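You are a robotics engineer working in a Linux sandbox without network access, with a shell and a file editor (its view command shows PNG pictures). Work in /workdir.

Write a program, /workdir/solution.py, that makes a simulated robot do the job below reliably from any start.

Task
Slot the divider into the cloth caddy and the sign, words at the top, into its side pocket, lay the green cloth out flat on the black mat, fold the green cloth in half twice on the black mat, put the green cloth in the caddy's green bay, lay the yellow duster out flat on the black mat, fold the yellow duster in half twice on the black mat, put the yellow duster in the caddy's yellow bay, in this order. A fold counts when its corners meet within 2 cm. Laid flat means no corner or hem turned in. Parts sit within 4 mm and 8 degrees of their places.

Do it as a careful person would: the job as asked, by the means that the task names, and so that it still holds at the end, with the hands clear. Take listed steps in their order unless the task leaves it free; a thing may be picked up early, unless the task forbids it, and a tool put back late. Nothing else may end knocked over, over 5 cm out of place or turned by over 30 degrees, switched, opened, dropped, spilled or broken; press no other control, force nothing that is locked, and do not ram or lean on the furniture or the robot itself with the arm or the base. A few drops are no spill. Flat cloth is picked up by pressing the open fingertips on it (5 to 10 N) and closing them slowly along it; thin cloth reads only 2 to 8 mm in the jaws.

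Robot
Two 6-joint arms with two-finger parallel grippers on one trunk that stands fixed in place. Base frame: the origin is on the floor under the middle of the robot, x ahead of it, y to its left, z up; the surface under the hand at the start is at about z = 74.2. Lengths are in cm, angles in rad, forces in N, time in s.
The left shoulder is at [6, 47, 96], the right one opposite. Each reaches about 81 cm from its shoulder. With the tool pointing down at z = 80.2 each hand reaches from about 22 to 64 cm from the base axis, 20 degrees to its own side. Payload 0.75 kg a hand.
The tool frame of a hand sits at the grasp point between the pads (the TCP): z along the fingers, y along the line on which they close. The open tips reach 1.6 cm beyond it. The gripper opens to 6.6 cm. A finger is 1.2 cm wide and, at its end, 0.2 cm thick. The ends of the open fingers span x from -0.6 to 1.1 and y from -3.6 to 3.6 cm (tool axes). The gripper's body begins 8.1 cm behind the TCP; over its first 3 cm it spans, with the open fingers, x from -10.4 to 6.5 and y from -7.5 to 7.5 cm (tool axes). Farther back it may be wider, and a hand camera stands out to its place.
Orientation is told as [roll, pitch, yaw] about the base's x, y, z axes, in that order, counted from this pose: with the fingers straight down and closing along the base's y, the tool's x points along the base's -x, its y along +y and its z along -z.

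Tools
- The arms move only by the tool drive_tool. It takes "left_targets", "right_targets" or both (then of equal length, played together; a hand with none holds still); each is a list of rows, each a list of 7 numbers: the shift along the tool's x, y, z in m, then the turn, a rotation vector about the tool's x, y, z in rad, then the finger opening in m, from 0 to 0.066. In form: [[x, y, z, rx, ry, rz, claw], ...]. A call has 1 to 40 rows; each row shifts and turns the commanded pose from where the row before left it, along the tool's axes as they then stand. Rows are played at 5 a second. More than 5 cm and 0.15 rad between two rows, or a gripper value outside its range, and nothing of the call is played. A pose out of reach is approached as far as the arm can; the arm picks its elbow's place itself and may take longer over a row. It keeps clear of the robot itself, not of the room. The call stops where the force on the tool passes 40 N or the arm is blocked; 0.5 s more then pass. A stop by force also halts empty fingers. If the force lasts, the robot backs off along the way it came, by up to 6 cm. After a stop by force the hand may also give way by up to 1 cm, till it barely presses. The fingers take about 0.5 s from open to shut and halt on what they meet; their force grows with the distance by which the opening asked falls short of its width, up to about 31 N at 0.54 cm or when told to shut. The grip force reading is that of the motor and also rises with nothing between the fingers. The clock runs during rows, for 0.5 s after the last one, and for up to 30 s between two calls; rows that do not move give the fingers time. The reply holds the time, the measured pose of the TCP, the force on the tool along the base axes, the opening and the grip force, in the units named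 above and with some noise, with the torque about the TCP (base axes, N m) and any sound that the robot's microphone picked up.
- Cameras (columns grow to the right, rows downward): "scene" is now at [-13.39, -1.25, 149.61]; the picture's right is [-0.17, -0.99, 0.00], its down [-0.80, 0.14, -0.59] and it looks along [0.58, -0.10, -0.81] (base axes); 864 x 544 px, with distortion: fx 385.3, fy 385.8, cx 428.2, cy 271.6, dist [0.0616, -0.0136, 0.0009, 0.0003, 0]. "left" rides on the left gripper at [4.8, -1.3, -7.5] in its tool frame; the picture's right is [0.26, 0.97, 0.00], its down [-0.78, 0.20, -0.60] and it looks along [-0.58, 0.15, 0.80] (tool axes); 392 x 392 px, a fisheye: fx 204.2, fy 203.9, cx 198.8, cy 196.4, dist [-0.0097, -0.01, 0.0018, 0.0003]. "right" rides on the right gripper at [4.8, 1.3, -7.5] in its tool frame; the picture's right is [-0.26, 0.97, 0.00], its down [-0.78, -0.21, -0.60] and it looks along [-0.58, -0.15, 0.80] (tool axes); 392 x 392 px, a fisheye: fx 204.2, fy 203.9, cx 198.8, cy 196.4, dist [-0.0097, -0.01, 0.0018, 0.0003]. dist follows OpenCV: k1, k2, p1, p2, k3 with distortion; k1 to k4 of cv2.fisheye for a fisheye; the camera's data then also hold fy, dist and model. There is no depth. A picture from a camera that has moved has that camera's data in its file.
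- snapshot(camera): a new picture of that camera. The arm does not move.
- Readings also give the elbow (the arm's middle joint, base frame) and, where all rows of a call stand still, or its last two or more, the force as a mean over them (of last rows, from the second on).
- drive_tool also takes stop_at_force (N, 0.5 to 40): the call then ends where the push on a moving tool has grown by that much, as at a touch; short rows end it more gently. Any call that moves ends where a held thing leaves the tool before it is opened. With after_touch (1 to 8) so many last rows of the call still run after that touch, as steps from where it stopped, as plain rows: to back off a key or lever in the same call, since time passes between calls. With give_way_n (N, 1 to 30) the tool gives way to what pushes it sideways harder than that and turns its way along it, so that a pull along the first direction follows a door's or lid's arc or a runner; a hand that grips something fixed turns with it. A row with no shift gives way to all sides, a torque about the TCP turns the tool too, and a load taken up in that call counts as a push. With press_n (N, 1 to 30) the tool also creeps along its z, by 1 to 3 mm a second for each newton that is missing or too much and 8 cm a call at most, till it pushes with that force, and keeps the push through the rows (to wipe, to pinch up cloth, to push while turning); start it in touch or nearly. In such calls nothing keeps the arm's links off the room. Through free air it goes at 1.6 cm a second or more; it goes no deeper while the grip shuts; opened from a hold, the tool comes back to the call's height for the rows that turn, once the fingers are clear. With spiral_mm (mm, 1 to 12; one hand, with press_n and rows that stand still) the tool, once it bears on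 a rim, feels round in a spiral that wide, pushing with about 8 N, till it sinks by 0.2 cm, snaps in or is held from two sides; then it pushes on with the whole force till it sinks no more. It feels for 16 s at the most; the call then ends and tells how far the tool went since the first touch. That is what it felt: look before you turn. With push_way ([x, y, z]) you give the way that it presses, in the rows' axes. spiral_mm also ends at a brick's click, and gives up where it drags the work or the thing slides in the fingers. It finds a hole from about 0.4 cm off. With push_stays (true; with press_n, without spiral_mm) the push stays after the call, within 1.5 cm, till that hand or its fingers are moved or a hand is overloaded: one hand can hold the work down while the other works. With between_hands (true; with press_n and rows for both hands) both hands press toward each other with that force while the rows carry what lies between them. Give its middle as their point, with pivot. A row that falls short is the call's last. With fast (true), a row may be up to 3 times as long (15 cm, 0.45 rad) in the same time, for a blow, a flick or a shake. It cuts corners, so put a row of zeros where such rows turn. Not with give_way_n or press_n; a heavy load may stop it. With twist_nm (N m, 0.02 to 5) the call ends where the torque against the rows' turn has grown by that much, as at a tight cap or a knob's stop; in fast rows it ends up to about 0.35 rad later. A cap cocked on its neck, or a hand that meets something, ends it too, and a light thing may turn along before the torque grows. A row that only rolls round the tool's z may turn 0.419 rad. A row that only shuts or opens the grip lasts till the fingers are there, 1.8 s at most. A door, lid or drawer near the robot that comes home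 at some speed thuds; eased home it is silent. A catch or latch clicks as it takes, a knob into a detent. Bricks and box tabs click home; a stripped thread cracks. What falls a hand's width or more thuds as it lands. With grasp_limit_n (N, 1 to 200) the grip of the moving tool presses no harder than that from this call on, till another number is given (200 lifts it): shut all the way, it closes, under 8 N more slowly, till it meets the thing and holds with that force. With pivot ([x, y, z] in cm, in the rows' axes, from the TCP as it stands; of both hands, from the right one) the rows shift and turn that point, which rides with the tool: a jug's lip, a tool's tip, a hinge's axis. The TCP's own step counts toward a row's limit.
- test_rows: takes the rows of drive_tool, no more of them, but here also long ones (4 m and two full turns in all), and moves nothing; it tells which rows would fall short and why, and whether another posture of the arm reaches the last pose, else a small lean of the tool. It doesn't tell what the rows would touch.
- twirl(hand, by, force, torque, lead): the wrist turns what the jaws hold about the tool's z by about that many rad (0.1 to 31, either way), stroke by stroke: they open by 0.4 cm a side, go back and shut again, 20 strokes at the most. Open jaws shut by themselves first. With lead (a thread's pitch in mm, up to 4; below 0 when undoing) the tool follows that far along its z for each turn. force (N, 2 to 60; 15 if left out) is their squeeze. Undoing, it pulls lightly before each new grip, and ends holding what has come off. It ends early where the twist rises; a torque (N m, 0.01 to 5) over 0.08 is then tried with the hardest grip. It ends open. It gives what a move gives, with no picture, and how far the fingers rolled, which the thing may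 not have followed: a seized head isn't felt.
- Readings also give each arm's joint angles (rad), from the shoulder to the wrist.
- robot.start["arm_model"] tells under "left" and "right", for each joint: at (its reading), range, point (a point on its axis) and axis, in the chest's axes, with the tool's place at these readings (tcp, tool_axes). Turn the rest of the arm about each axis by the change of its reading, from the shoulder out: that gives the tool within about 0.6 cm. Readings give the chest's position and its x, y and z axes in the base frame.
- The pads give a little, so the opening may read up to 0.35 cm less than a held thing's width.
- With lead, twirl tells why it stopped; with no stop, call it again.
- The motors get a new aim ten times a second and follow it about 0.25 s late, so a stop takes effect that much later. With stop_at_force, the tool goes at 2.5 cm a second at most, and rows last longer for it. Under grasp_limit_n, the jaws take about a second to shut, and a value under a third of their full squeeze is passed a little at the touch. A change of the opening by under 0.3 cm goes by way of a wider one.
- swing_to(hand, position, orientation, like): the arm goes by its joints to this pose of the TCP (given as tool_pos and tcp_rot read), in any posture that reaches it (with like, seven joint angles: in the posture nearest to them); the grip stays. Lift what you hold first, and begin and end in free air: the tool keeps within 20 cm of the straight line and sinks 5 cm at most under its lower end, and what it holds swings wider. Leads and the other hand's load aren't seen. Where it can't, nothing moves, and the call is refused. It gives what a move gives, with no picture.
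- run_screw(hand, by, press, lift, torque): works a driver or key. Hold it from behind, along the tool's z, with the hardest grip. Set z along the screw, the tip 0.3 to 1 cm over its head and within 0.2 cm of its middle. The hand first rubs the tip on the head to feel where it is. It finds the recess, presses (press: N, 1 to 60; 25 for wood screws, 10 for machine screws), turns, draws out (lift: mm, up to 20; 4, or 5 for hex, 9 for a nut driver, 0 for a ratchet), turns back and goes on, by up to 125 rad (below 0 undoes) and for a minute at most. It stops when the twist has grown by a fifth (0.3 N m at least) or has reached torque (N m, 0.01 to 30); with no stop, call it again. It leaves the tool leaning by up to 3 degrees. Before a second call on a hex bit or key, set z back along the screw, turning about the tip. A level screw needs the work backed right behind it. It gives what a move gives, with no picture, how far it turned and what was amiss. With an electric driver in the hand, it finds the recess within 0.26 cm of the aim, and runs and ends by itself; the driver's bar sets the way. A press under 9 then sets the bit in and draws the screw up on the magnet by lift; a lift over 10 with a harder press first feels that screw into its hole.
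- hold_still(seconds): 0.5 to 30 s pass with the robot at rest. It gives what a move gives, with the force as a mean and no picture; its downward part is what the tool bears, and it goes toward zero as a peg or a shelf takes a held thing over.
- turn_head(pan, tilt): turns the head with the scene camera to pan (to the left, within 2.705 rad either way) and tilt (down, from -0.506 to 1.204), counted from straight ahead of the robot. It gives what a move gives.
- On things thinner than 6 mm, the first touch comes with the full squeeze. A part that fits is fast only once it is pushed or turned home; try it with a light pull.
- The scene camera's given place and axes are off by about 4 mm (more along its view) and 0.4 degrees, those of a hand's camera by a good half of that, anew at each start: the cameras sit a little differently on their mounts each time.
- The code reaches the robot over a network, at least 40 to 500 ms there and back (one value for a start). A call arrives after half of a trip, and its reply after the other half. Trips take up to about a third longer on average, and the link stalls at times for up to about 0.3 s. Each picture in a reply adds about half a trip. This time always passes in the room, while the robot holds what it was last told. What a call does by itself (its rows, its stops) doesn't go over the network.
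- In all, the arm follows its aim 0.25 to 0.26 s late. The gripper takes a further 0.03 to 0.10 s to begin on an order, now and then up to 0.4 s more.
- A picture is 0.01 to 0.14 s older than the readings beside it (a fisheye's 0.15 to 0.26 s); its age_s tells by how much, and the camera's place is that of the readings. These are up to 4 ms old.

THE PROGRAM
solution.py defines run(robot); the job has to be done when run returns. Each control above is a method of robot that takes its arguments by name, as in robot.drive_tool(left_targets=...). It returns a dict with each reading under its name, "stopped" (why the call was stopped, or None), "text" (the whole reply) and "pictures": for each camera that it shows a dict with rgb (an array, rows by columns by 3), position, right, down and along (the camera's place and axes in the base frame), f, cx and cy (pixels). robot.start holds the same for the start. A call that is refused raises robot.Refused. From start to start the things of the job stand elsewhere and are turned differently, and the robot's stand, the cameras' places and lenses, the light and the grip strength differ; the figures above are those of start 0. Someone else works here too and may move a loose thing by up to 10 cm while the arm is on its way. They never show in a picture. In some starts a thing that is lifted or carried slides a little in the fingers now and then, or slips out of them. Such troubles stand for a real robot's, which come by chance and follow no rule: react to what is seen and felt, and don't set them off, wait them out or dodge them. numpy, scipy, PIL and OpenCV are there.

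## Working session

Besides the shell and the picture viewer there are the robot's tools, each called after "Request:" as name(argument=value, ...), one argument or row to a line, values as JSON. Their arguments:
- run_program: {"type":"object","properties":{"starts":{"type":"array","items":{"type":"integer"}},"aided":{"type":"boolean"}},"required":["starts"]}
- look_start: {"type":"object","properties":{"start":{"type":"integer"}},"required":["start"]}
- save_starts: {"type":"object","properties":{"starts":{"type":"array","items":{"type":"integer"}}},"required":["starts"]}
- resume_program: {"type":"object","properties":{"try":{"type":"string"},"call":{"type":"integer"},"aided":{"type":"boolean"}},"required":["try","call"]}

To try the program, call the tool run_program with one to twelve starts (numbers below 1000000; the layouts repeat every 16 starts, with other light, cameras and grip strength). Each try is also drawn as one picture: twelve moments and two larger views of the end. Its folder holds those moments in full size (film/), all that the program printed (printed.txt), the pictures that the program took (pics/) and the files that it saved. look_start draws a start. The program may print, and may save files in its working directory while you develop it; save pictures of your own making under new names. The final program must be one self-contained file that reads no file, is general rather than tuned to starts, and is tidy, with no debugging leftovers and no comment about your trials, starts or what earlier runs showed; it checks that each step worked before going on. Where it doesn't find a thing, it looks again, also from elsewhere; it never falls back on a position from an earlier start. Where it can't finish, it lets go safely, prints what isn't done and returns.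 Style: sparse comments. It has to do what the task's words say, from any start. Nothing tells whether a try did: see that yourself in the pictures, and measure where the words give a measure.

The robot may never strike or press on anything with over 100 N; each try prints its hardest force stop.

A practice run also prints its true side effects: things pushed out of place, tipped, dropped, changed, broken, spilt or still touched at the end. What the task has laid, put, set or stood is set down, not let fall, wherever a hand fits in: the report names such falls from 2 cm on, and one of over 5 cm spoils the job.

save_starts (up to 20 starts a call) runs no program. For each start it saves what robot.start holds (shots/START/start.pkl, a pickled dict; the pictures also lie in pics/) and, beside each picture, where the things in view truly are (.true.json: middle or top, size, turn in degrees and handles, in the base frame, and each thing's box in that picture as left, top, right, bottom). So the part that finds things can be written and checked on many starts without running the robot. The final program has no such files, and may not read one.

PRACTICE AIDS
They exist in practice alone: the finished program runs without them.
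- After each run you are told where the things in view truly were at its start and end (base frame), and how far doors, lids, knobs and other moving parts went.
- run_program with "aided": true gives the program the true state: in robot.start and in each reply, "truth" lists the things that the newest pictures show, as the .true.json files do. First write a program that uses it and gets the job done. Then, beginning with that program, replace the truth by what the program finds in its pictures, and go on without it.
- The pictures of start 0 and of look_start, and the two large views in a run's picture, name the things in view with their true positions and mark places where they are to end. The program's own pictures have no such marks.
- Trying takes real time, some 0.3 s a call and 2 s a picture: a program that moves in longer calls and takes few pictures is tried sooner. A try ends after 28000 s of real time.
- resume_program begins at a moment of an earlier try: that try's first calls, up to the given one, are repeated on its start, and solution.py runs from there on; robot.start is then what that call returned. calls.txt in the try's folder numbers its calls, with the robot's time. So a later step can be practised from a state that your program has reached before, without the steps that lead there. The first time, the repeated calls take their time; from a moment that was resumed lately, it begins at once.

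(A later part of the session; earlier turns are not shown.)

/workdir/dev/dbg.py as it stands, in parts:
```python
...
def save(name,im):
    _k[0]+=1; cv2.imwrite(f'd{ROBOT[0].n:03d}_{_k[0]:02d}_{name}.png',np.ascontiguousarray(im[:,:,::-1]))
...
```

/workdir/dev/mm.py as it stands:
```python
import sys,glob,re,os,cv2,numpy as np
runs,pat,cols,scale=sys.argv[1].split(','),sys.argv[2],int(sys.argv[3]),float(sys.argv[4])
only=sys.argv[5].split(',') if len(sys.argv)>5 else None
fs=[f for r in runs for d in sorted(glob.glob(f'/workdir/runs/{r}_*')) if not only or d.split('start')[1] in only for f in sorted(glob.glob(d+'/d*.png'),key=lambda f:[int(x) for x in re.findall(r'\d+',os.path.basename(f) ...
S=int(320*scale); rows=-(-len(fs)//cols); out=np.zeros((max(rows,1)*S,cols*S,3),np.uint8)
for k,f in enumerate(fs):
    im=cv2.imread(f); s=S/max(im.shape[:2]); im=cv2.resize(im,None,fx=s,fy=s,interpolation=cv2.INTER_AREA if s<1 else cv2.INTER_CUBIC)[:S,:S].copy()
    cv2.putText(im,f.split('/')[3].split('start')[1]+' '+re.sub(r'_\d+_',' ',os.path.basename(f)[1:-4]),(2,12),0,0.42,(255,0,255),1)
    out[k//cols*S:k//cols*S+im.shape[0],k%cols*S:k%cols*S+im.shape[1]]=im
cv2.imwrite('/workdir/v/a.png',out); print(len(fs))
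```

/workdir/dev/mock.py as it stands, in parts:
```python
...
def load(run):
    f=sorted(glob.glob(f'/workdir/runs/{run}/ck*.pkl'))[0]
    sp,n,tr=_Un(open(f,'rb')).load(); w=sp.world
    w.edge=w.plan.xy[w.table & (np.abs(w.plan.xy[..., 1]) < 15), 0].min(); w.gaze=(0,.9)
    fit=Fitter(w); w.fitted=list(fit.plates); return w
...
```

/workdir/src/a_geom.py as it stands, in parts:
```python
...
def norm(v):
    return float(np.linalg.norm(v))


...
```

View /workdir/v/a.png

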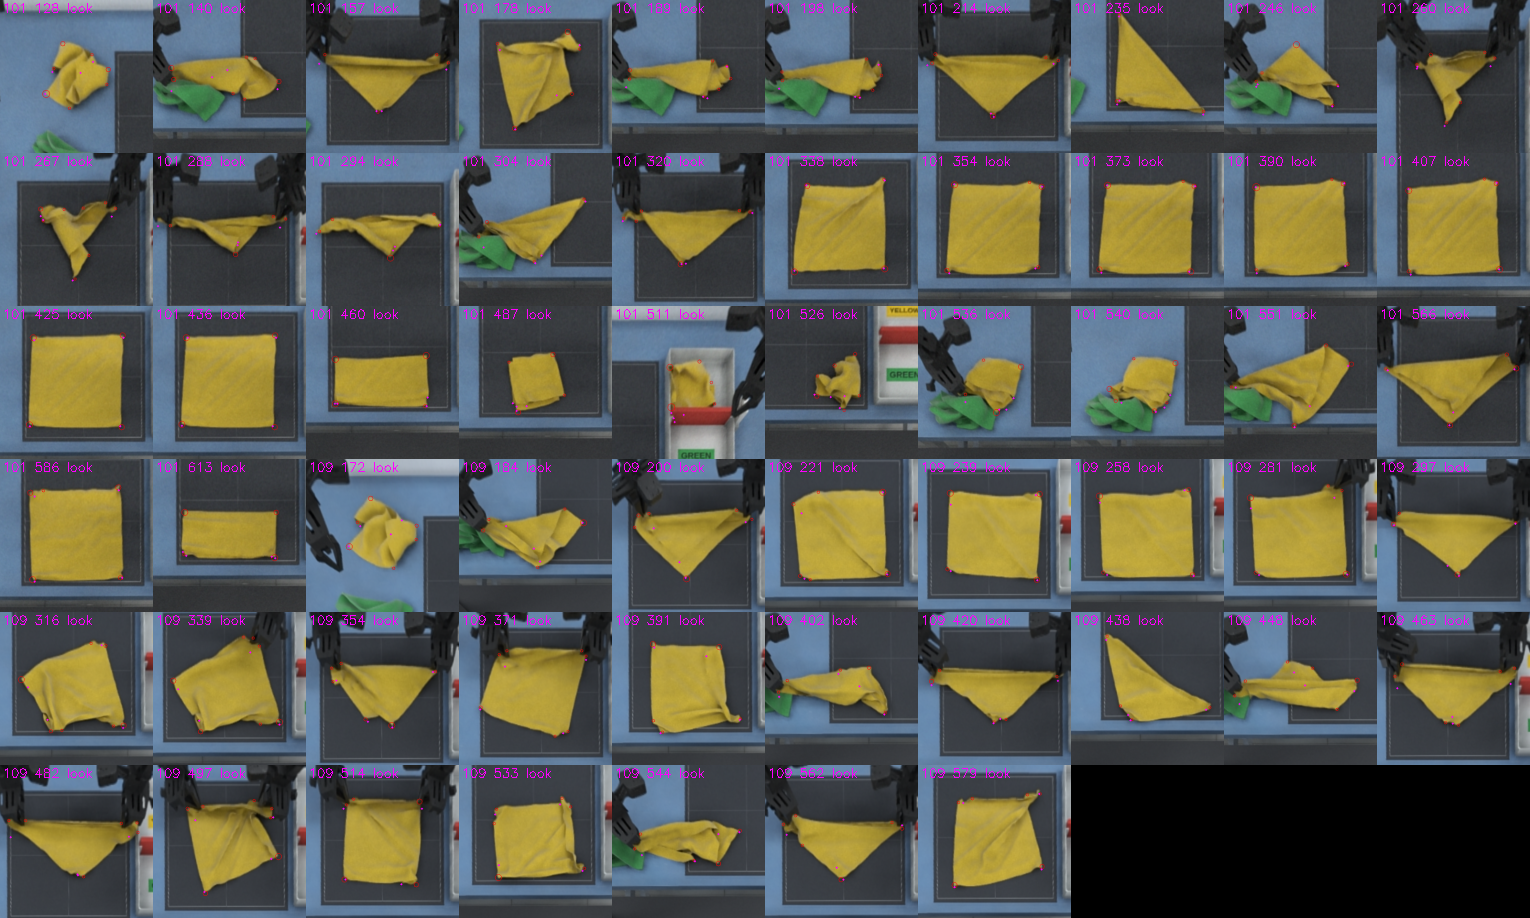

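```bash
cd /workdir; cat src/e_plates.py; sed -n 1,40p runs/088_start100/log.txt | cut -c1-170
```

```text
class Plate:
    """A rigid slab; its frame is centred, with x along its width, y through it and z up."""

    def __init__(self, name, size, colour, seat=None, mouth=0.0, holds=(), bite=0.0, feet=()):
        self.name, self.size, self.colour = name, np.array(size), colour
        self.seat, self.mouth, self.holds, self.bite, self.feet = seat, mouth, holds, bite, feet
        self.corners = np.array([[x, y, z] for x in (-1, 1) for y in (-1, 1) for z in (-1, 1)]) * self.size / 2
        self.pose = None

    def edges(self, pose, eye, step=0.4):
        return Edges.silhouette(np.zeros(3), self.size, pose.inverse() @ eye, self.colour, ANY ^ self.colour, step)

    def distance(self, points, pose=None):
        return box_distance(points, self.pose if pose is None else pose, self.size)

    def outline(self, view, pose):
        mask = np.zeros(view.classes.shape, np.uint8)
        pixels = view.project(pose @ self.edges(pose, view.pos, 0.6).points)
        cv2.fillConvexPoly(mask, cv2.convexHull(np.round(np.clip(pixels, -2000, 2000) * 8).astype(np.int32)), 1, shift=3)
        return mask > 0

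    def refine(self, view, pose, freedom, spread, reaches):
        """Fits the outline with the pose free to move by the twists in freedom."""
        def placed(x):
            return pose.twisted(x @ freedom)

        x, fitted, _ = fit_edges(view, lambda x: self.edges(placed(x), view.pos),
                                 lambda x: lambda p: view.project(placed(x) @ p), np.zeros(len(spread)), spread, reaches)
        return placed(x), fitted

    def match(self, view, pose, mask, known):
        drawn = self.outline(view, pose) & known
        return (drawn & mask).sum() / max((drawn | mask).sum(), 1)

    def worded(self, view, pose):
        """The pose with its z towards the words, where the picture tells."""
        eye = unit(pose.inverse() @ view.pos)
        patch = np.array([[x, np.sign(eye[1]) * self.size[1] / 2, z] for x in np.linspace(-1.7, 1.7, 12) for z in np.linspace(0.8, 2.8, 9)])
        grey = np.where(view.classes & (WHITE | DARK | TABLE), np.log(view.rgb.mean(-1) + 5), np.nan).astype(np.float32)
        top, bottom = (np.std(sample(grey, view.project(pose @ (patch * [1, 1, end])))) for end in (1, -1))
        P('   worded', round(eye[1], 2), round(top, 3), round(bottom, 3))
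        return pose @ OVER if abs(eye[1]) > 0.3 and bottom > 1.5 * top + 0.02 else pose


def holding_at(pose, held):
    """Tool pose that puts a held thing at pose."""
    return (pose @ held.inverse()).opened(0.0)


ON_TABLE = np.eye(6)[[0, 1, 5]]
STANDING, ON_SIDE, LYING = np.eye(3), turn([0, np.pi / 2, 0]), turn([np.pi / 2, 0, 0])
OVER = Pose(np.zeros(3), turn([0, np.pi, 0]))


class Fitter:
    """Puts the divider and the sign in their places."""

    def __init__(self, world):
        self.world, self.rig = world, world.rig
        self.divider = Plate("divider", (17.8, 1.2, 5.0), RED, level((0, 0), 2.7, np.pi / 2), 3.8, (-3.2, -4.2, -5.2), 0.7,
                             ((3, 0, 0), (-3, 0, 0)))
        self.sign = Plate("sign", (5.0, 1.2, 7.0), WHITE, level((0, -10.32), 3.7, 0.0), 2.8, (0.0, -0.8), 0.2, ((0, 0, -2),))
        self.plates = (self.divider, self.sign)

    def find(self, plate, view):
        """The plate at rest on the table, or None."""
        world = self.world
        mask = view.classes == plate.colour
        if plate.colour == WHITE:
            tray = world.caddy @ Pose([0, -1, 1.8])
            mask &= ~Plate("caddy", np.add(TRAY_SIZE, (1.5, 3.5, 0.5)), WHITE).outline(view, tray)
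            mask = morph(morph(mask, cv2.MORPH_OPEN, 1), cv2.MORPH_CLOSE, 2)
        hiding = RED | GREEN | YELLOW if plate.colour == WHITE else WHITE | GREEN | YELLOW
        best = 0.55, None
        for blob in blobs(mask, 40):
            middle = view.on_plane(np.argwhere(blob)[:, ::-1].mean(0), SURFACE + 2.5)
            if world.plan.value(world.table, middle) < 0.5 or blob.sum() > 150 * (view.focal[0] / norm(middle - view.pos)) ** 2:
                continue
            if plate.colour == RED:
                blob = mask & (ndi.distance_transform_edt(~blob) < 7 * view.focal[0] / norm(middle - view.pos))
            known = blob | ((view.classes > 0) & ((view.classes & hiding) == 0))
            pixels = np.argwhere(blob)[:, ::-1]
            for rest in (STANDING, LYING, ON_SIDE)[:3 if plate is self.sign else 2]:
                z = SURFACE + np.abs(rest[2] @ plate.size) / 2
                spots = view.on_plane(pixels[::max(1, len(pixels) // 300)], z)
                centre = cv2.minAreaRect(spots[:, :2].astype(np.float32))[0]
                guesses = [Pose(at(centre, z), turn(UP * yaw) @ rest) for yaw in np.arange(0, np.pi, np.pi / 18)]
                if plate.pose is not None and abs(abs(plate.pose.axes[2] @ rest[2]) - 1) < 0.01:
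                    guesses.append(plate.pose)
                guesses.sort(key=lambda g: -plate.match(view, g, blob, known))
                for guess in guesses[:3]:
                    pose, _ = plate.refine(view, guess, ON_TABLE, [3, 3, 0.3], (12, 6, 3, 2))
                    score = plate.match(view, pose, blob, known) + 0.03 * (rest is STANDING)
                    if score > best[0]:
                        best = score, pose
        return plate.worded(view, best[1]) if best[1] and plate is self.sign else best[1]

    def look(self):
        view = self.world.overview()
        self.world.track_caddy(view)
        for plate in self.plates:
            plate.pose = self.seated(plate, view) or self.find(plate, view)
        self.cloths = self.world.plan.classes(view, SURFACE + 1) & (GREEN | YELLOW) > 0
        self.cloths &= ~self.world.plan.fill(rectangle(self.world.caddy, TRAY_SIZE, 2))

    def seated(self, plate, view):
        """The plate's pose if it stands at or just above its seat."""
        seat = self.world.caddy @ plate.seat
        for rise in (0.0, 1.5, 3.0):
            pose, _ = plate.refine(view, seat.raised(rise), np.eye(6), [0.15, 0.15, 2, 0.1, 0.1, 0.02], (5, 3, 2))
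            drawn = view.classes[plate.outline(view, pose)]
            drawn = drawn[drawn > 0]
            if len(drawn) > 40 and pose.pos[2] > seat.pos[2] - 0.6 and (drawn == TABLE).mean() < 0.12 and (
                    drawn == plate.colour).mean() > (0.5 if plate is self.sign else 0.75):
                return pose
        return None

    def clearance(self, arm, pose, plate):
        points = pose @ arm.body(pose.grip)
        gaps = [other.distance(points) for other in self.plates if other is not plate and other.pose is not None]
        return min(gaps + [self.world.caddy_gap(points)])

    def grasps(self, arm, plate, pose):
        """Ways of taking a standing plate by its top edge, the best first."""
        found = []
        top = pose.pos[2] + np.abs(pose.axes[2] @ plate.size) / 2
        for yaw in angle_of(left_of(pose.axes[:, 1])) + np.array([0, np.pi]):
            outward = np.sign(left_of(heading(yaw)) @ heading(arm.bearing(pose.pos)))
            for hold, lean, cant in product(plate.holds, np.arange(0, 0.65, 0.1), (0, 0.1, 0.2, 0.3, 0.4)):
                axes = hand_axes(yaw, lean, cant * outward)
                grasp = Pose(at(pose.pos[:2] + hold * heading(yaw), top - plate.bite), axes, 3.6)
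                if arm.reaches(grasp, slack=0.4) and arm.reaches(grasp.raised(5), slack=0.1):
                    gap = min(self.clearance(arm, grasp.raised(z), plate) for z in (0, 2, 4))
                    if gap > 0.3 and (arm is self.rig.left or self.seat_for(plate, self.gripped(grasp, pose))):
                        cost = lean + 3 * cant + 0.15 * abs(hold) + 0.3 * abs(arm.roll(grasp)) + max(1.5 - gap, 0)
                        found.append((cost, grasp))
        return [grasp for _, grasp in sorted(found, key=lambda f: f[0])]

    @staticmethod
    def gripped(tool, pose):
        """The plate's pose in the hand once the pads have squared it up."""
        held = tool.inverse() @ pose
        square = turn(np.cross(held.axes[:, 1], [0, np.sign(held.axes[1, 1]), 0]))
        return Pose(square @ held.pos * [1, 0, 1], square @ held.axes)

    @staticmethod
    def faced(arm, held, pose, rise):
        """Pose, or pose with the other face to the front, if the hand can lower the plate there; else None."""
        options = []
        for half in (0, np.pi):
            turned = pose @ level((0, 0), 0.0, half)
            tool = turned @ held.inverse()
            if arm.reaches(tool, tool.raised(rise), slack=0.5):
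                options.append((abs(arm.roll(tool)), turned))
        return min(options, key=lambda o: o[0])[1] if options else None

    def seat_for(self, plate, held):
        return self.faced(self.rig.right, held, self.world.caddy @ plate.seat, plate.mouth + 3)

    def approach(self, arm, pose):
        here = arm.goal
        height = max(pose.pos[2], SURFACE + 14)
        path = [pose]
        if norm((here.pos - pose.pos)[:2]) > 4:
            over = pose.raised(height - pose.pos[2])
            while not arm.reaches(over) and norm(over.pos - pose.pos) < 20:
                over = over.shifted(unit(at(arm.shoulder - pose.pos, 0.0)))
            path = [here.raised(max(height - here.pos[2], 0))] * int(here.pos[2] < height - 1) + [over, pose]
        self.rig.move({arm: path})

    def pick(self, arm, plate):
        """Takes the plate and lifts it a little; gives its pose in the hand, or None."""
        rig = self.rig
        for _ in range(3):
            grasps = self.grasps(arm, plate, plate.pose)
            if not grasps:
                return None
            self.approach(arm, grasps[0].raised(5))
            rig.settle(arm)
            view = self.world.close_up(arm)
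            expected, plate.pose = plate.pose, self.seated(plate, view) or self.find(plate, view)
            if plate.pose is None or plate.pose.axes[2, 2] < 0.8:
                return None
            if norm(plate.pose.pos - expected.pos) < 1.0 and abs(plate.pose.axes[:, 1] @ expected.axes[:, 1]) > 0.99:
                break
        grasps = self.grasps(arm, plate, plate.pose)
        if not grasps:
            return None
        grasp = grasps[0].twisted(view.tool.twist_to(arm.pose))
        rig.move({arm: [grasp.raised(4), grasp]}, 8)
        rig.settle(arm, within=0.15)
        rig.grip({arm: 1.9})
        rig.grip({arm: 0.0}, 4, rest=2)
        if not self.holding(arm):
            rig.grip({arm: 3.6})
            rig.move({arm: arm.goal.raised(5)})
            return None
        held = self.gripped(arm.pose, plate.pose)
        rig.move({arm: arm.goal.raised(1.5)}, 6)
        return self.in_hand(arm, plate, held)[0]

    def holding(self, arm):
        return 0.6 < arm.width < 1.6

    def in_hand(self, arm, plate, held):
        """The plate's pose in the hand as the hand's camera shows it, and that picture."""
        if not self.holding(arm):
            return None, None
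        view = self.world.close_up(arm, learn=False)
        if plate.colour == RED:
            view.classes = view.unmasked
        freedom = np.kron(np.eye(2), view.tool.axes.T)
        pose = view.tool @ held
        freedom[3:, :3] = np.cross(view.tool.axes.T, pose.pos - view.tool.pos)
        fits = [plate.refine(view, pose, freedom, [1.5, 0.3, 1.5, 0.03, 0.3, 0.03], reaches)
                for reaches in ((6, 3, 2, 2), (24, 16, 8, 4, 2, 2))]
        pose = fits[int(fits[1][1] > fits[0][1] + 3)][0]
        return view.tool.inverse() @ pose, view

    def carry(self, arm, plate, held, target):
        """Lifts the plate over what is in its way and brings it above target."""
        here = arm.goal
        bottom = lambda tool: (tool @ held @ plate.corners)[:, 2].min()
        height = SURFACE + (8.2 if plate is self.divider else 6.5)
        up = here.raised(max(height - bottom(here), 0))
        while not arm.reaches(up) and norm(up.pos - here.pos) < 14:
            up = up.shifted(0.5 * unit(at(arm.shoulder - here.pos, 0.0)))
        return self.rig.move({arm: [up, target.raised(max(height - bottom(target), 0)), target]}, (10, 15, 8))

    def insert(self, plate, held):
        """Gives the plate's pose in the hand if it is still there."""
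        rig, arm, world = self.rig, self.rig.right, self.world
        seat, depth = self.seat_for(plate, held), plate.mouth - TRAY_FLOOR
        if seat is None:
            return held
        in_caddy, aside = world.caddy.inverse() @ seat, Pose([0, -5 * (plate is self.sign), depth + 2.2])
        self.carry(arm, plate, held, holding_at(world.caddy @ aside @ in_caddy, held))
        for attempt in range(4):
            before = world.caddy
            world.track_caddy(world.overview())
            if world.caddy is not before:
                P('   caddy moved',before.twist_to(world.caddy))
                rig.move({arm: holding_at(world.caddy @ aside @ in_caddy, held)}, 8)
            seat, (held, view) = world.caddy @ in_caddy, self.in_hand(arm, plate, held)
            if held is None or not arm.reaches(*(holding_at(seat.raised(z), held) for z in (0, depth + 1.6))):
                return held
            target = holding_at(seat, held).twisted(view.tool.twist_to(arm.pose))
            rig.move({arm: [target.raised(depth + 1.6), target.raised(depth + 0.7)]}, (6, 3))
            rig.settle(arm, within=0.08, angle=0.007, rounds=6, weights=(1, 1, 0.2))
            if not self.holding(arm):
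                return None
            P('   miss',arm.pose.twist_to(target.raised(depth+.7))*[1,1,1,57,57,57],view.fitted)
            rig.move({arm: target.raised(depth - 1.2)}, 2.5, stop_at_force=7)
            P('   down',arm.pose.twist_to(target)*[1,1,1,57,57,57],depth,bool(rig.reply['stopped']),arm.force)
            if attempt > 1 and arm.pose.pos[2] - target.pos[2] > depth - 0.7:
                rig.press({arm: [arm.aim] * 4}, 5, spiral_mm=3)
            if attempt < 2 or 0.15 < arm.pose.pos[2] - target.pos[2] < depth - 0.7:
                rig.press({arm: [arm.aim] * 14}, 7)
                P('   press',arm.pose.twist_to(target)*[1,1,1,57,57,57],arm.force)
            held, view = self.in_hand(arm, plate, held)
            if held is None:
                return None
            P('   SEAT',(view.tool @ held).twist_to(seat)*[1,1,1,57,57,57],view.fitted)
            if self.misplaced(plate, view.tool @ held, seat) < 0.8 or attempt and arm.pose.pos[2] - target.pos[2] < depth - 1.1:
                rig.grip({arm: 2.4}, 4)
                rig.move({arm: arm.goal.raised(7)}, 10)
                return None
            rise = target.pos[2] + depth + 2.2 - arm.goal.pos[2]
            rig.move({arm: [arm.goal.raised(rise), holding_at(world.caddy @ aside @ in_caddy, held)]}, 6)
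        return self.in_hand(arm, plate, held)[0]

    @staticmethod
    def misplaced(plate, pose, seat):
        """How far the worst corner of the plate stands above its place."""
        return (pose @ plate.corners)[:, 2].max() - (seat @ plate.corners)[:, 2].max()

    def stand_on_mat(self, arm, plate, held):
        """Stands the plate where the right hand can take it."""
        rig, world = self.rig, self.world
        free, places = world.plan.distance(self.cloths), []
        for x, y, yaw in product(np.arange(-13, 8, 2.5), np.arange(-9, 10, 3.0), np.radians([70, 90, 110])):
            place = self.faced(arm, held, world.mat @ level((x, y), plate.size[2] / 2, yaw), 6)
            if place is not None:
                line = place @ np.outer(np.linspace(-0.5, 0.5, 9), [plate.size[0], 0, 0])
                gaps = [p.distance(line) for p in self.plates if p is not plate and p.pose is not None]
                gap = min(gaps + [world.plan.value(free, line).min(),
                                  2 * self.clearance(arm, holding_at(place, held).opened(3.6), plate)])
                if gap > 2:
                    places.append((norm(place.pos - rig.right.shoulder) + 2 * max(6 - gap, 0), place))
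        places = [place for _, place in sorted(places, key=lambda p: p[0])]
        place = next((p for p in places if self.grasps(rig.right, plate, p)), places[0] if places else plate.pose)
        self.carry(arm, plate, held, holding_at(place.raised(2), held))
        held = self.in_hand(arm, plate, held)[0]
        if held is not None:
            self.set_down(arm, holding_at(place, held))

    def set_down(self, arm, tool):
        rig = self.rig
        rig.move({arm: tool.raised(1.2)}, 6)
        rig.settle(arm)
        rig.move({arm: tool.raised(-0.7)}, 2.5, stop_at_force=6)
        rig.grip({arm: 3.2}, 3)
        rig.move({arm: arm.goal.raised(5)}, 8)

    def loose_grasps(self, arm, plate):
        """Ways of taking a fallen plate that leave its top edge free for the other hand, the best first."""
        pose, found = plate.pose, []
        lying = abs(pose.axes[2, 1]) > 0.5
        across = pose.axes[:, 2 * (plate is self.divider) if lying else 1]
        z = max(pose.pos[2] + np.abs(pose.axes[2]) @ plate.size / 2 - 2.0, SURFACE + 0.1)
        for foot, half, lean in product(plate.feet, (0, np.pi), LEANS):
            grasp = tips_at(at(pose @ foot, z), hand_axes(angle_of(left_of(across)) + half, lean), OPEN if lying else 3.6)
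            if arm.reaches(grasp, grasp.raised(5), slack=0.2):
                crowded = max(1 - self.clearance(arm, grasp, plate), 0)
                found += [(abs(lean) + 0.3 * abs(arm.roll(grasp)) + crowded, grasp)] * (crowded < 1.2)
        return [grasp for _, grasp in sorted(found, key=lambda f: f[0])]

    def meeting(self, arm, plate, held):
        """Poses in which the other hand takes the plate by its top edge, and the plate's pose in that hand."""
        other, grasps, best = self.rig.other(arm), [], (np.inf, None)
        for pose, yaw, lean in product((held, held @ OVER)[:1 + (plate is self.divider)], (0, np.pi), (0, 0.3, -0.3)):
            grasp = Pose(at(plate.holds[0] * heading(yaw), plate.size[2] / 2 - plate.bite - 0.2), hand_axes(yaw, lean))
            if gap((arm, Pose(np.zeros(3), grip=OPEN)), (other, (pose @ grasp).opened(5.0))) > 1.0:
                grasps.append((pose @ grasp, grasp.inverse(), abs(lean)))
        for x, yaw, lean, cant in product((37, 42), np.arange(-3, 3, 0.4), np.arange(-0.6, 1.5, 0.25), np.arange(-0.8, 0.9, 0.2)):
            giving = Pose([x, 0, SURFACE + 19], hand_axes(yaw, lean, cant), 0.0)
            for grasp, taken, cost in grasps if arm.slack(giving) > 1.5 else ():
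                taking = (giving @ grasp).opened(5.0)
                for hand, pose in ((arm, giving), (other, taking)):
                    cost += 4 * (1 + pose.axes[2, 2]) ** 2 + 0.4 * hand.side * pose.axes[1, 2]
                if cost < best[0] and min(other.slack(taking.shifted(-back * taking.axes[:, 2])) for back in (0, 7)) > 1.5:
                    best = cost, (giving, taking, taken)
        return best[1]

    def hand_over(self, arm, plate, giving, taking, taken):
        rig, other = self.rig, self.rig.other(arm)
        rig.move({arm: giving}, 12)
        rig.move({other: [taking.shifted(-7 * taking.axes[:, 2] + 10 * other.side * np.eye(3)[1]), taking.shifted(-7 * taking.axes[:, 2])]}, 15)
        rig.settle(arm, other)
        DBG_plate(self, other, 'meet')
        rig.move({other: taking}, 5, stop_at_force=12)
        rig.grip({other: 0.0}, 4, rest=2)
        if not self.holding(other):
            rig.move({other: [other.goal.opened(5.0), other.goal.shifted(-7 * taking.axes[:, 2], 5.0)]}, 8)
            rig.park(other)
            return False
        rig.grip({arm: min(arm.width + 2, OPEN)}, 4)
        rig.move({arm: arm.goal.shifted(-7 * giving.axes[:, 2])}, 8)
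        rig.park(arm)
        held = self.in_hand(other, plate, taken)[0]
        if held is not None:
            self.stand_on_mat(other, plate, held)
        return True

    def stand_up(self, plate):
        """Stands a fallen plate on the mat; one that cannot be handed over is laid there."""
        rig = self.rig
        arm = rig.right if self.loose_grasps(rig.right, plate) else rig.left
        own = np.zeros(6)
        for height in (7, 5):
            grasps = self.loose_grasps(arm, plate)
            if not grasps:
                return
            self.approach(arm, grasps[0].raised(height))
            rig.settle(arm)
            view = self.world.close_up(arm)
            plate.pose, own = self.find(plate, view) or plate.pose, view.tool.twist_to(arm.pose)
            DBG_plate(self, arm, 'loose', view, plate)
        grasp = (self.loose_grasps(arm, plate) or grasps)[0].twisted(own)
        rig.move({arm: grasp.raised(3)}, 6, stop_at_force=10)
        rig.settle(arm, within=0.15)
        rig.move({arm: grasp.raised(-0.3)}, 2.5, stop_at_force=8)
        rig.grip({arm: 0.0}, 4, rest=2)
        held, width = arm.pose.inverse() @ plate.pose.twisted(own), arm.width
        rig.move({arm: arm.goal.raised(3)}, 6)
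        rig.move({arm: arm.reaching(arm.goal.tip + 7 * UP, arm.goal.facing)}, 10)
        P('M   loose', arm.name, width, arm.width, held.pos)
        if arm.width < 0.6:
            return
        gripped = np.abs(held.axes[1]) @ plate.size
        meeting = abs(arm.width - gripped) < 0.6 and self.meeting(arm, plate, Pose(held.pos * [1, 0, 1], held.axes))
        if not meeting or not self.hand_over(arm, plate, *meeting):
            down = arm.reaching(at(self.world.mat.pos + [-8, 0, 0], SURFACE), -arm.side * 0.9, cant=0.5 * self.holding(arm), grip=0.0)
            rig.move({arm: [down.raised(14), down.raised(9)]}, 12)
            rig.move({arm: down}, 2.5, stop_at_force=6)
            rig.grip({arm: OPEN}, 4)

    def place(self, plate):
        rig, world = self.rig, self.world
        for attempt in range(9):
            self.look()
            P('M', plate.name, ROBOT[0].n, ROBOT[0].time, None if plate.pose is None else (plate.pose.pos, round(np.degrees(plate.pose.yaw)), plate.pose.axes[2]), {k: v for k, v in T(('red divider', 'white sign')[plate is self.sign]).items() if k in ('centre', 'tilt', 'yaw')})
            if plate.pose is None:
                world.glance((-0.4, 0.4)[attempt % 2], 0.15)
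                self.look()
                world.glance(0.0, 0.0)
                if plate.pose is None:
                    continue
            seat = world.caddy @ plate.seat
            if norm(plate.pose.pos - seat.pos) < 0.5 and self.misplaced(plate, plate.pose, seat) < 0.8:
                world.fitted.append(plate)
                return
            if plate.pose.axes[2, 2] < 0.8:
                self.stand_up(plate)
            else:
                arm = rig.right if self.grasps(rig.right, plate, plate.pose) else rig.left
                held = self.pick(arm, plate)
                if held is not None and arm is rig.right:
                    held = self.insert(plate, held)
                if held is not None:
                    self.stand_on_mat(arm, plate, held)
            rig.park()
        raise Trouble(f"the {plate.name} is not in its place")
   worded 0.64 0.173 0.054
M divider 26 45.1 (array([50.64, -4.95, 76.7 ]), 77, array([0., 0., 1.])) {'centre': [50.3, -5.5, 76.7], 'yaw': -102.0, 'tilt': 0}
   in_hand [-3.16 -0.01  1.54] [ 0.01 -0.01 -0.15 -0.19  0.47  0.08] 1.1
M DROPPED divider
   LOST 0.0
   worded 0.64 0.165 0.055
M divider 42 77.0 (array([51.1, -2.9, 76.7]), 91, array([0., 0., 1.])) {'centre': [52.4, -3.4, 74.8], 'yaw': -90.0, 'tilt': 90}
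   worded 0.64 0.166 0.055
M divider 46 88.9 (array([51.1 , -2.91, 76.7 ]), 90, array([0., 0., 1.])) {'centre': [52.4, -3.4, 74.8], 'yaw': -90.0, 'tilt': 90}
   worded 0.64 0.169 0.054
M divider 53 105.0 (array([51.11, -2.9 , 76.7 ]), 90, array([0., 0., 1.])) {'centre': [52.4, -3.4, 74.8], 'yaw': -90.0, 'tilt': 90}
   worded 0.64 0.167 0.054
M divider 58 118.7 (array([51.08, -2.92, 76.7 ]), 90, array([0., 0., 1.])) {'centre': [52.4, -3.4, 74.8], 'yaw': -90.0, 'tilt': 90}
   worded 0.64 0.164 0.049
M divider 65 135.1 (array([51.11, -2.9 , 76.7 ]), 90, array([0., 0., 1.])) {'centre': [52.4, -3.4, 74.8], 'yaw': -90.0, 'tilt': 90}
   worded 0.64 0.168 0.05
M divider 71 150.0 (array([51.11, -2.91, 76.7 ]), 90, array([0., 0., 1.])) {'centre': [52.4, -3.4, 74.8], 'yaw': -90.0, 'tilt': 90}
   worded 0.64 0.167 0.05
M divider 75 161.8 (array([51.06, -2.92, 76.7 ]), 90, array([0., 0., 1.])) {'centre': [52.4, -3.4, 74.8], 'yaw': -90.0, 'tilt': 90}
   worded 0.64 0.171 0.048
M divider 81 176.5 (array([51.1 , -2.87, 76.7 ]), 90, array([0., 0., 1.])) {'centre': [52.4, -3.4, 74.8], 'yaw': -90.0, 'tilt': 90}
M FAILED Trouble('the divider is not in its place')
   worded 0.64 0.175 0.06
M sign 86 189.6 (array([ 48.  , -19.08,  77.7 ]), 59, array([0., 0., 1.])) {'centre': [47.7, -19.6, 77.7], 'yaw': -121.0, 'tilt': 0}
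   worded 0.08 0.079 0.093
   in_hand [-0.09  0.04  3.16] [-0.    0.04  0.07 -0.12 -0.47 -0.02] 1.08
   in_hand [-0.01  0.04  3.31] [0.08 0.01 0.14 0.02 1.92 0.03] 1.08
   miss [ 0.03 -0.01  0.05 -0.09 -0.25  0.16] 0
   down [ 0.03  0.1  -1.46  0.16  0.14  0.35] 2.5999999999999996 False [-0.1  0.5  1.9]
   press [-0.08  0.09 -0.06  0.2   0.43  0.17] [-0.21 -0.38  6.99]
   in_hand [-0.16 -0.07  3.13] [-0.15 -0.11 -0.18  0.38 -0.08 -0.03] 1.08
   SEAT [-0.26  0.21 -0.24  0.58  0.51  0.15] 0
M sign 108 230.9 (array([ 48.14, -45.72,  77.83]), 0, array([-0.01, -0.01,  1.  ])) {'centre': [48.0, -46.3, 77.9], 'yaw': -180.0, 'tilt': 0}
M PLATES 230.9
M CYCLE 0 {'shift1': 1.45, 'open1': 4.0, 'force1': 15, 'inset': 2.6, 'force': 24, 'farforce': 24, 'ridge': 0, 'rforce': 10, 'off': 0, 'tcant': 0.5, 'ecant': 0.3, 'touch':
LOOK 110 t 235.9 wall 184 held [] area 0.23 (0.2, [[44.0, 34.7, 75.1], [35.5, 30.0, 74.3], [30.8, 21.4, 74.3], [45.0, 33.8, 75.9]])
     [((31.0, 22.0), 79, 0.54), ((38.3, 16.2), 100, 0.57), ((48.2, 33.5), 111, 0.21), ((44.0, 37.2), 125, 0.05), ((39.1, 36.5), 116, 0.19), ((35.6, 29.9), 149, 0.0)]
   square 0.229 [21.19 10.02] [1.39 0.98 1.64 2.41] False
   locate left [ 0.06 -0.24] [-0.1   0.05] 88 0.017 1294
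   pinched left 0.42 at [32.1  21.01] [0.03 0.02 0.27] [-0.9  2.7  9.5] 253.1
```

```bash
cd /workdir; grep -v worded runs/088_start105/log.txt | sed -n 1,48p | cut -c1-175
```

```text
M divider 26 39.0 (array([ 58.27, -12.41,  76.7 ]), 116, array([0., 0., 1.])) {'centre': [57.9, -12.5, 76.7], 'yaw': -65.0, 'tilt': 0}
   in_hand [-3.42  0.05  2.31] [-0.06  0.05 -0.09 -0.36  0.35  0.13] 1.12
M DROPPED divider
   LOST 0.0
M divider 45 72.4 (array([ 53.74, -18.74,  74.8 ]), 135, array([0., 1., 0.])) {'centre': [53.0, -18.6, 74.8], 'yaw': -44.0, 'tilt': 90}
M   loose right 4.91 4.91 [2.93 0.18 0.76]
   in_hand [-3.09  0.08  1.35] [ 0.11  0.08 -0.25 -0.25  2.99  0.49] 1.12
   in_hand [-3.05 -0.03  1.2 ] [ 0.04 -0.12 -0.15  0.04 -1.73  0.31] 1.12
M divider 83 145.1 (array([35.09, -9.37, 76.7 ]), 110, array([0., 0., 1.])) {'centre': [34.7, -9.2, 77.4], 'yaw': -70.0, 'tilt': 180}
   in_hand [-3.19  0.02  2.27] [ 0.16  0.02  0.5   0.37 -0.46 -0.24] 1.12
   in_hand [-3.14 -0.04  2.46] [ 0.04 -0.06  0.2   0.35 -0.65  0.01] 1.12
   miss [ 0.01 -0.03 -0.05  0.17  0.03  0.27] 159
   down [-0.09 -0.1  -2.82  0.22  0.43  0.35] 3.5999999999999996 False [1.2 1.4 3.8]
   press [-0.15 -0.06 -0.76  0.29  0.43  0.58] [ 0.64 -1.    3.56]
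   in_hand [-3.34 -0.02  1.66] [-0.2   0.02 -0.8  -0.31 -7.65  0.72] 1.12
   SEAT [-0.22 -0.27 -1.56 -7.21 -0.02  1.36] 91
   in_hand [-3.24 -0.08  1.71] [ 0.1  -0.06  0.05  0.11 -0.02  0.  ] 1.12
   miss [ 0.07  0.02 -0.12  0.04  0.1  -0.09] 110
   down [-0.06 -0.05 -2.54 -0.03  0.16  0.01] 3.5999999999999996 False [ 1.5 -0.1  1.3]
   press [-0.19 -0.02 -0.45  0.02  0.4   0.08] [ 0.58 -0.85  4.05]
   in_hand [-3.3   0.11  0.58] [ -0.05   0.18  -1.13  -0.22 -11.82  -0.59] 1.12
   SEAT [ -0.08  -0.23  -1.67 -11.94  -0.44  -0.28] 103
M divider 123 209.3 (array([ 48.39, -36.  ,  77.52]), 90, array([ 0.02, -0.  ,  1.  ])) {'centre': [48.0, -35.7, 78.7], 'yaw': -90.0, 'tilt': 168}
   in_hand [-3.23 -0.04  1.45] [ -0.12  -0.04  -0.42   0.22 -10.44   0.31] 1.12
   in_hand [-3.3  -0.03  1.34] [-0.07  0.01 -0.1  -0.   -0.43 -0.  ] 1.12
   miss [-0.05 -0.01  0.04 -0.07 -0.03  0.11] 77
   down [-0.06 -0.   -2.64 -0.04  0.53  0.22] 3.5999999999999996 False [2.  0.  1.7]
   press [-0.16 -0.   -0.46  0.01  0.54  0.33] [-0.02 -0.69  3.86]
   in_hand [-3.25  0.1   0.25] [  0.05   0.13  -1.09  -0.19 -11.16  -0.44] 1.12
   SEAT [ -0.15  -0.12  -1.77 -11.31  -0.27   0.06] 102
   in_hand [-3.18  0.07  0.23] [ 0.07 -0.03 -0.02  0.09 -0.53 -0.11] 1.12
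   miss [ 0.04 -0.    0.08  0.16 -0.17 -0.02] 87
   down [-0.14 -0.11 -2.73 -0.05  0.08  0.18] 3.5999999999999996 False [ 1.4 -0.2  4.1]
   press [-0.12 -0.07 -0.66 -0.    0.08  0.28] [ 0.52 -0.52  3.95]
   in_hand [-2.95  0.15 -0.52] [  0.23   0.08  -0.75   0.13 -11.75  -0.32] 1.12
   SEAT [ -0.13  -0.18  -1.58 -11.69  -0.3    0.12] 102
M divider 156 262.5 (array([ 48.39, -36.  ,  77.53]), 90, array([ 0.02, -0.  ,  1.  ])) {'centre': [48.0, -35.7, 78.7], 'yaw': -90.0, 'tilt': 168}
   in_hand [-3.26 -0.06  1.56] [-0.16 -0.06 -0.19  0.19 -9.7   0.38] 1.12
   in_hand [-3.34 -0.03  1.66] [-0.08  0.03  0.1  -0.07 -0.59 -0.06] 1.12
   miss [ 0.05 -0.06  0.06  0.14 -0.28 -0.14] 122
   down [-0.1  -0.1  -2.49 -0.06  0.28 -0.04] 3.5999999999999996 False [0.  0.4 2. ]
   press [-0.15  0.01 -0.37  0.    0.28  0.3 ] [-0.65 -0.25  3.89]
   in_hand [-3.24  0.07  0.43] [  0.1    0.1   -1.23   0.03 -11.78  -0.44] 1.12
   SEAT [ -0.12  -0.12  -1.69 -11.8   -0.16  -0.02] 93
   in_hand [-3.19  0.05  0.38] [ 0.06 -0.01 -0.05  0.03 -0.29 -0.06] 1.12
   miss [-0.   -0.07  0.05 -0.06 -0.06 -0.19] 115
   down [-0.06 -0.11 -2.84 -0.14 -0.28  0.14] 3.5999999999999996 True [ 1.7  0.7 -2.7]
   press [-0.15 -0.22 -1.08 -0.46 -0.08  0.42] [-3.34 -1.27  3.9 ]
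```

```bash
cd /workdir; python dev/mm.py 088 'loose|meet|held' 8 0.5 105 >/dev/null; python - <<'E'
from PIL import Image
im=Image.open('/workdir/v/a.png'); print(im.size); im.crop((0,0,im.size[0],min(im.size[1],400))).save('/workdir/v/a.png')
E
python - <<'E'
import json,glob
f=sorted(glob.glob('/workdir/shots/*/pics/*scene*.true.json'))[0]
for t in (lambda d:d if isinstance(d,list) else d.get('things',d))(json.load(open(f))):
    if 'divider' in t['name'] or 'sign' in t['name'] or 'cloth' in t['name']: print(t)
E
```

```text
(1280, 960)
{'name': 'red divider', 'centre': [49.1, -4.4, 76.7], 'size': [17.8, 1.2, 5.0], 'yaw': -99.0, 'tilt': 0, 'foot_top_z': [74.2, 79.2], 'box': [359, 233, 433, 250]}
{'name': 'white sign', 'centre': [39.9, -11.1, 77.7], 'size': [5.0, 1.2, 7.0], 'yaw': -113.0, 'tilt': 0, 'foot_top_z': [74.2, 81.2], 'box': [419, 252, 442, 277]}
{'name': 'green cloth', 'centre': [36.3, 24.5, 76.8], 'corners': [[31.8, 15.7, 74.4], [40.7, 14.4, 74.3], [39.5, 33.0, 74.5], [33.6, 32.9, 74.7]], 'top_z': 82.6, 'own_corners': [[39.5, 33.0, 74.5], [32.6, 26.1, 74.3], [31.8, 15.7, 74.4], [36.8, 34.6, 78.0]], 'lies_open': 0.19, 'box': [220, 279, 323, 326]}
{'name': 'cloth caddy', 'centre': [48.0, -37.0, 76.0], 'size': [20.6, 37.6, 4.0], 'yaw': -90.0, 'tilt': 0, 'foot_top_z': [74.0, 78.0], 'box': [470, 173, 589, 302]}
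```

View /workdir/v/a.png

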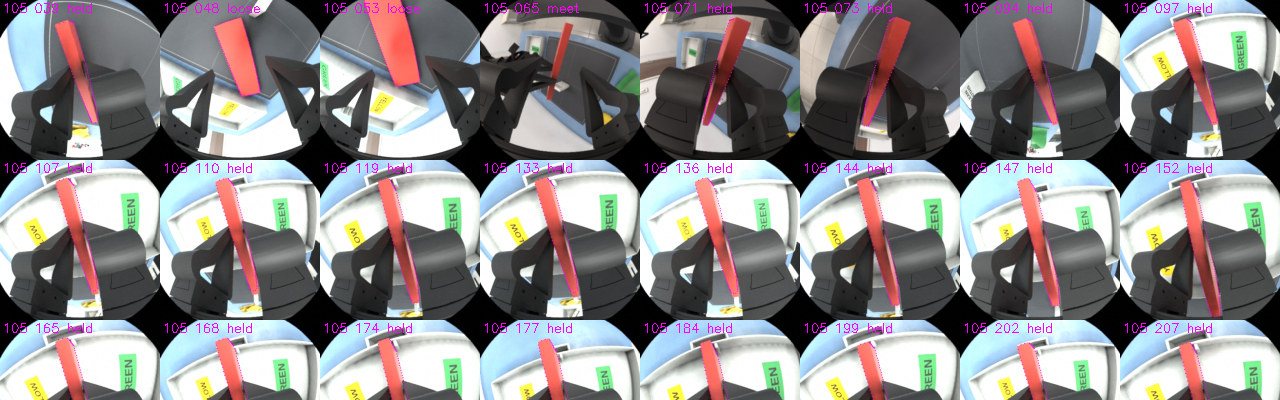

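```bash
cd /workdir; grep -n "share = " dev/old/src_0630/i_fold.py; grep -n "hands.take(pinches" dev/old/src_0630/i_fold.py; cat > dev/x12.py <<'E'
import json,glob,sys,numpy as np
np.set_printoptions(precision=1,suppress=True,linewidth=220,floatmode='fixed',sign=' ')
col=sys.argv[2]; D=[]
for d in sorted(sum((glob.glob(f'runs/{r}_start*') for r in sys.argv[1].split(',')),[])):
    try: R=[json.loads(l) for l in open(d+'/rec.jsonl')]
    except: continue
    for i,r in enumerate(R):
        if r['tag']!='nip1' or r['colour']!=col or i+2>=len(R) or R[i+2]['tag']!='f1' or R[i+1]['c'] is None or r['c'] is None: continue
        c=np.array(R[i-1]['c']); l=np.argsort(-c[:,1]); L=l[:2][np.argsort(c[l[:2],0])]; Rr=l[2:][np.argsort(c[l[2:],0])]
        f=np.array(R[i+2]['c']); t=np.array(r['tips'])
        u=((c[L].mean(0)-c[Rr].mean(0))[:2]); u/=np.linalg.norm(u)
        sh=[(c[a]-c[b])[:2]@u for a,b in (L,Rr)]
        g=(f[L].mean(0)-f[Rr].mean(0))[:2]; g/=np.linalg.norm(g)
        res=[(f[a]-f[b])[:2]@g for a,b in (L,Rr)]
        rx=[(f[a]-f[b])[:2]@[g[1],-g[0]] for a,b in (L,Rr)]
        print(d[-3:],r['n'],'pre shear',np.array(sh),'res y',np.array(res),'res x',np.array(rx),'z',c[[*L,*Rr],2]-74.2)
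        D.append([np.mean(sh),np.mean(res),sh[0]-sh[1],res[0]-res[1],rx[0]-rx[1]])
D=np.array(D); print(D.mean(0),D.std(0)); print(np.corrcoef(D.T).round(2).tolist()); print(np.polyfit(D[:,0],D[:,1],1))
E
python dev/x12.py 086,088 y; python dev/x12.py 086,088 g | tail -3
```

```text
31:        share = 0.5 - 2.7 * self.thickness / self.side
40:        hands.take(pinches, outline, self.colour, exact=True)
t87 157 pre shear [ 0.7  0.2] res y [ 0.3  0.2] res x [ 0.4  0.7] z [ 0.1  0.1  0.2  0.6]
t87 322 pre shear [ 0.5 -0.6] res y [-0.4 -1.6] res x [ 0.1  1.3] z [ 1.2  0.1  0.9  1.4]
t87 462 pre shear [ 0.4 -0.3] res y [-0.4 -0.3] res x [-1.0 -0.0] z [ 0.1  0.1  0.1  1.1]
t89 162 pre shear [ 1.1  0.5] res y [-0.3  0.4] res x [ 0.1  1.2] z [ 0.3  0.1  0.5  1.2]
t89 364 pre shear [-0.4 -1.6] res y [-0.8 -0.5] res x [ 0.0  0.0] z [ 0.1  1.7  0.7  1.5]
t89 586 pre shear [-2.0 -2.6] res y [ 0.1 -0.1] res x [-0.7 -2.9] z [ 0.1  0.6  0.7  1.0]
t91 155 pre shear [-0.8  0.1] res y [ 0.8  1.1] res x [ 0.2 -2.7] z [ 0.5  0.1  1.2  0.1]
t91 278 pre shear [-1.4 -0.0] res y [-0.4  0.9] res x [ 0.9 -2.6] z [ 0.1  0.1  0.1  0.1]
t91 441 pre shear [ 0.6  0.1] res y [ 0.6  0.5] res x [-0.1  0.2] z [ 0.1  0.7  1.2  1.5]
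t91 533 pre shear [-0.6 -0.7] res y [-1.3 -1.1] res x [-0.3  0.9] z [ 0.7  1.1  0.1  0.1]
t93 378 pre shear [ 2.6  2.0] res y [ 1.5  1.0] res x [-0.5  0.7] z [ 0.6  0.1  1.5  0.1]
t97 169 pre shear [ 2.2  2.2] res y [ 0.1  0.8] res x [ 0.1  0.5] z [ 0.1  1.7  0.1  0.9]
t97 359 pre shear [ 0.5  1.2] res y [ 0.4  1.5] res x [ 0.3  0.7] z [ 0.1  0.6  0.1  0.9]
t97 516 pre shear [ 0.5 -0.7] res y [-0.0 -0.4] res x [ 0.2 -0.2] z [ 0.2  1.1  0.2  0.7]
t99 304 pre shear [-0.8 -1.6] res y [-0.4  0.0] res x [ 0.5  0.5] z [ 1.9  0.1  0.2  1.2]
t99 459 pre shear [ 1.7  1.1] res y [ 1.0  1.0] res x [ 0.1  0.1] z [ 0.9  0.1  0.1  1.2]
101 453 pre shear [ 1.5  0.9] res y [-0.8 -0.4] res x [-0.0  2.5] z [ 0.9  0.1  0.1  0.2]
103 217 pre shear [ 0.1 -1.4] res y [-0.8 -1.2] res x [-0.0  2.5] z [ 0.1  0.1  0.5  0.9]
103 403 pre shear [ 1.7  1.1] res y [ 1.7  2.1] res x [ 1.6 -0.3] z [ 0.9  1.7  0.1  1.6]
105 440 pre shear [ 2.0  1.1] res y [ 1.2  1.4] res x [ 0.5 -0.3] z [ 0.1  1.2  0.1  0.9]
107 337 pre shear [ 1.6  1.4] res y [ 0.8  0.6] res x [ 1.7  1.7] z [ 0.2  1.2  0.1  0.6]
107 526 pre shear [-0.6 -0.6] res y [ 0.9  1.2] res x [ 2.0 -0.0] z [ 0.6  0.2  0.8  0.1]
[ 0.3  0.2  0.4 -0.2  0.1] [ 1.2  0.8  0.7  0.5  1.6]
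[[1.0, 0.52, -0.02, -0.04, -0.31], [0.52, 1.0, -0.38, -0.28, 0.52], [-0.02, -0.38, 1.0, 0.66, -0.57], [-0.04, -0.28, 0.66, 1.0, -0.36], [-0.31, 0.52, -0.57, -0.36, 1.0]]
[ 0.4  0.1]
[ 0.1  0.0 -0.4 -0.2  0.0] [ 0.5  0.6  0.7  0.4  1.3]
[[1.0, -0.04, 0.3, 0.52, -0.57], [-0.04, 1.0, 0.08, 0.26, 0.73], [0.3, 0.08, 1.0, 0.5, -0.25], [0.52, 0.26, 0.5, 1.0, -0.23], [-0.57, 0.73, -0.25, -0.23, 1.0]]
[-0.0  0.0]
```

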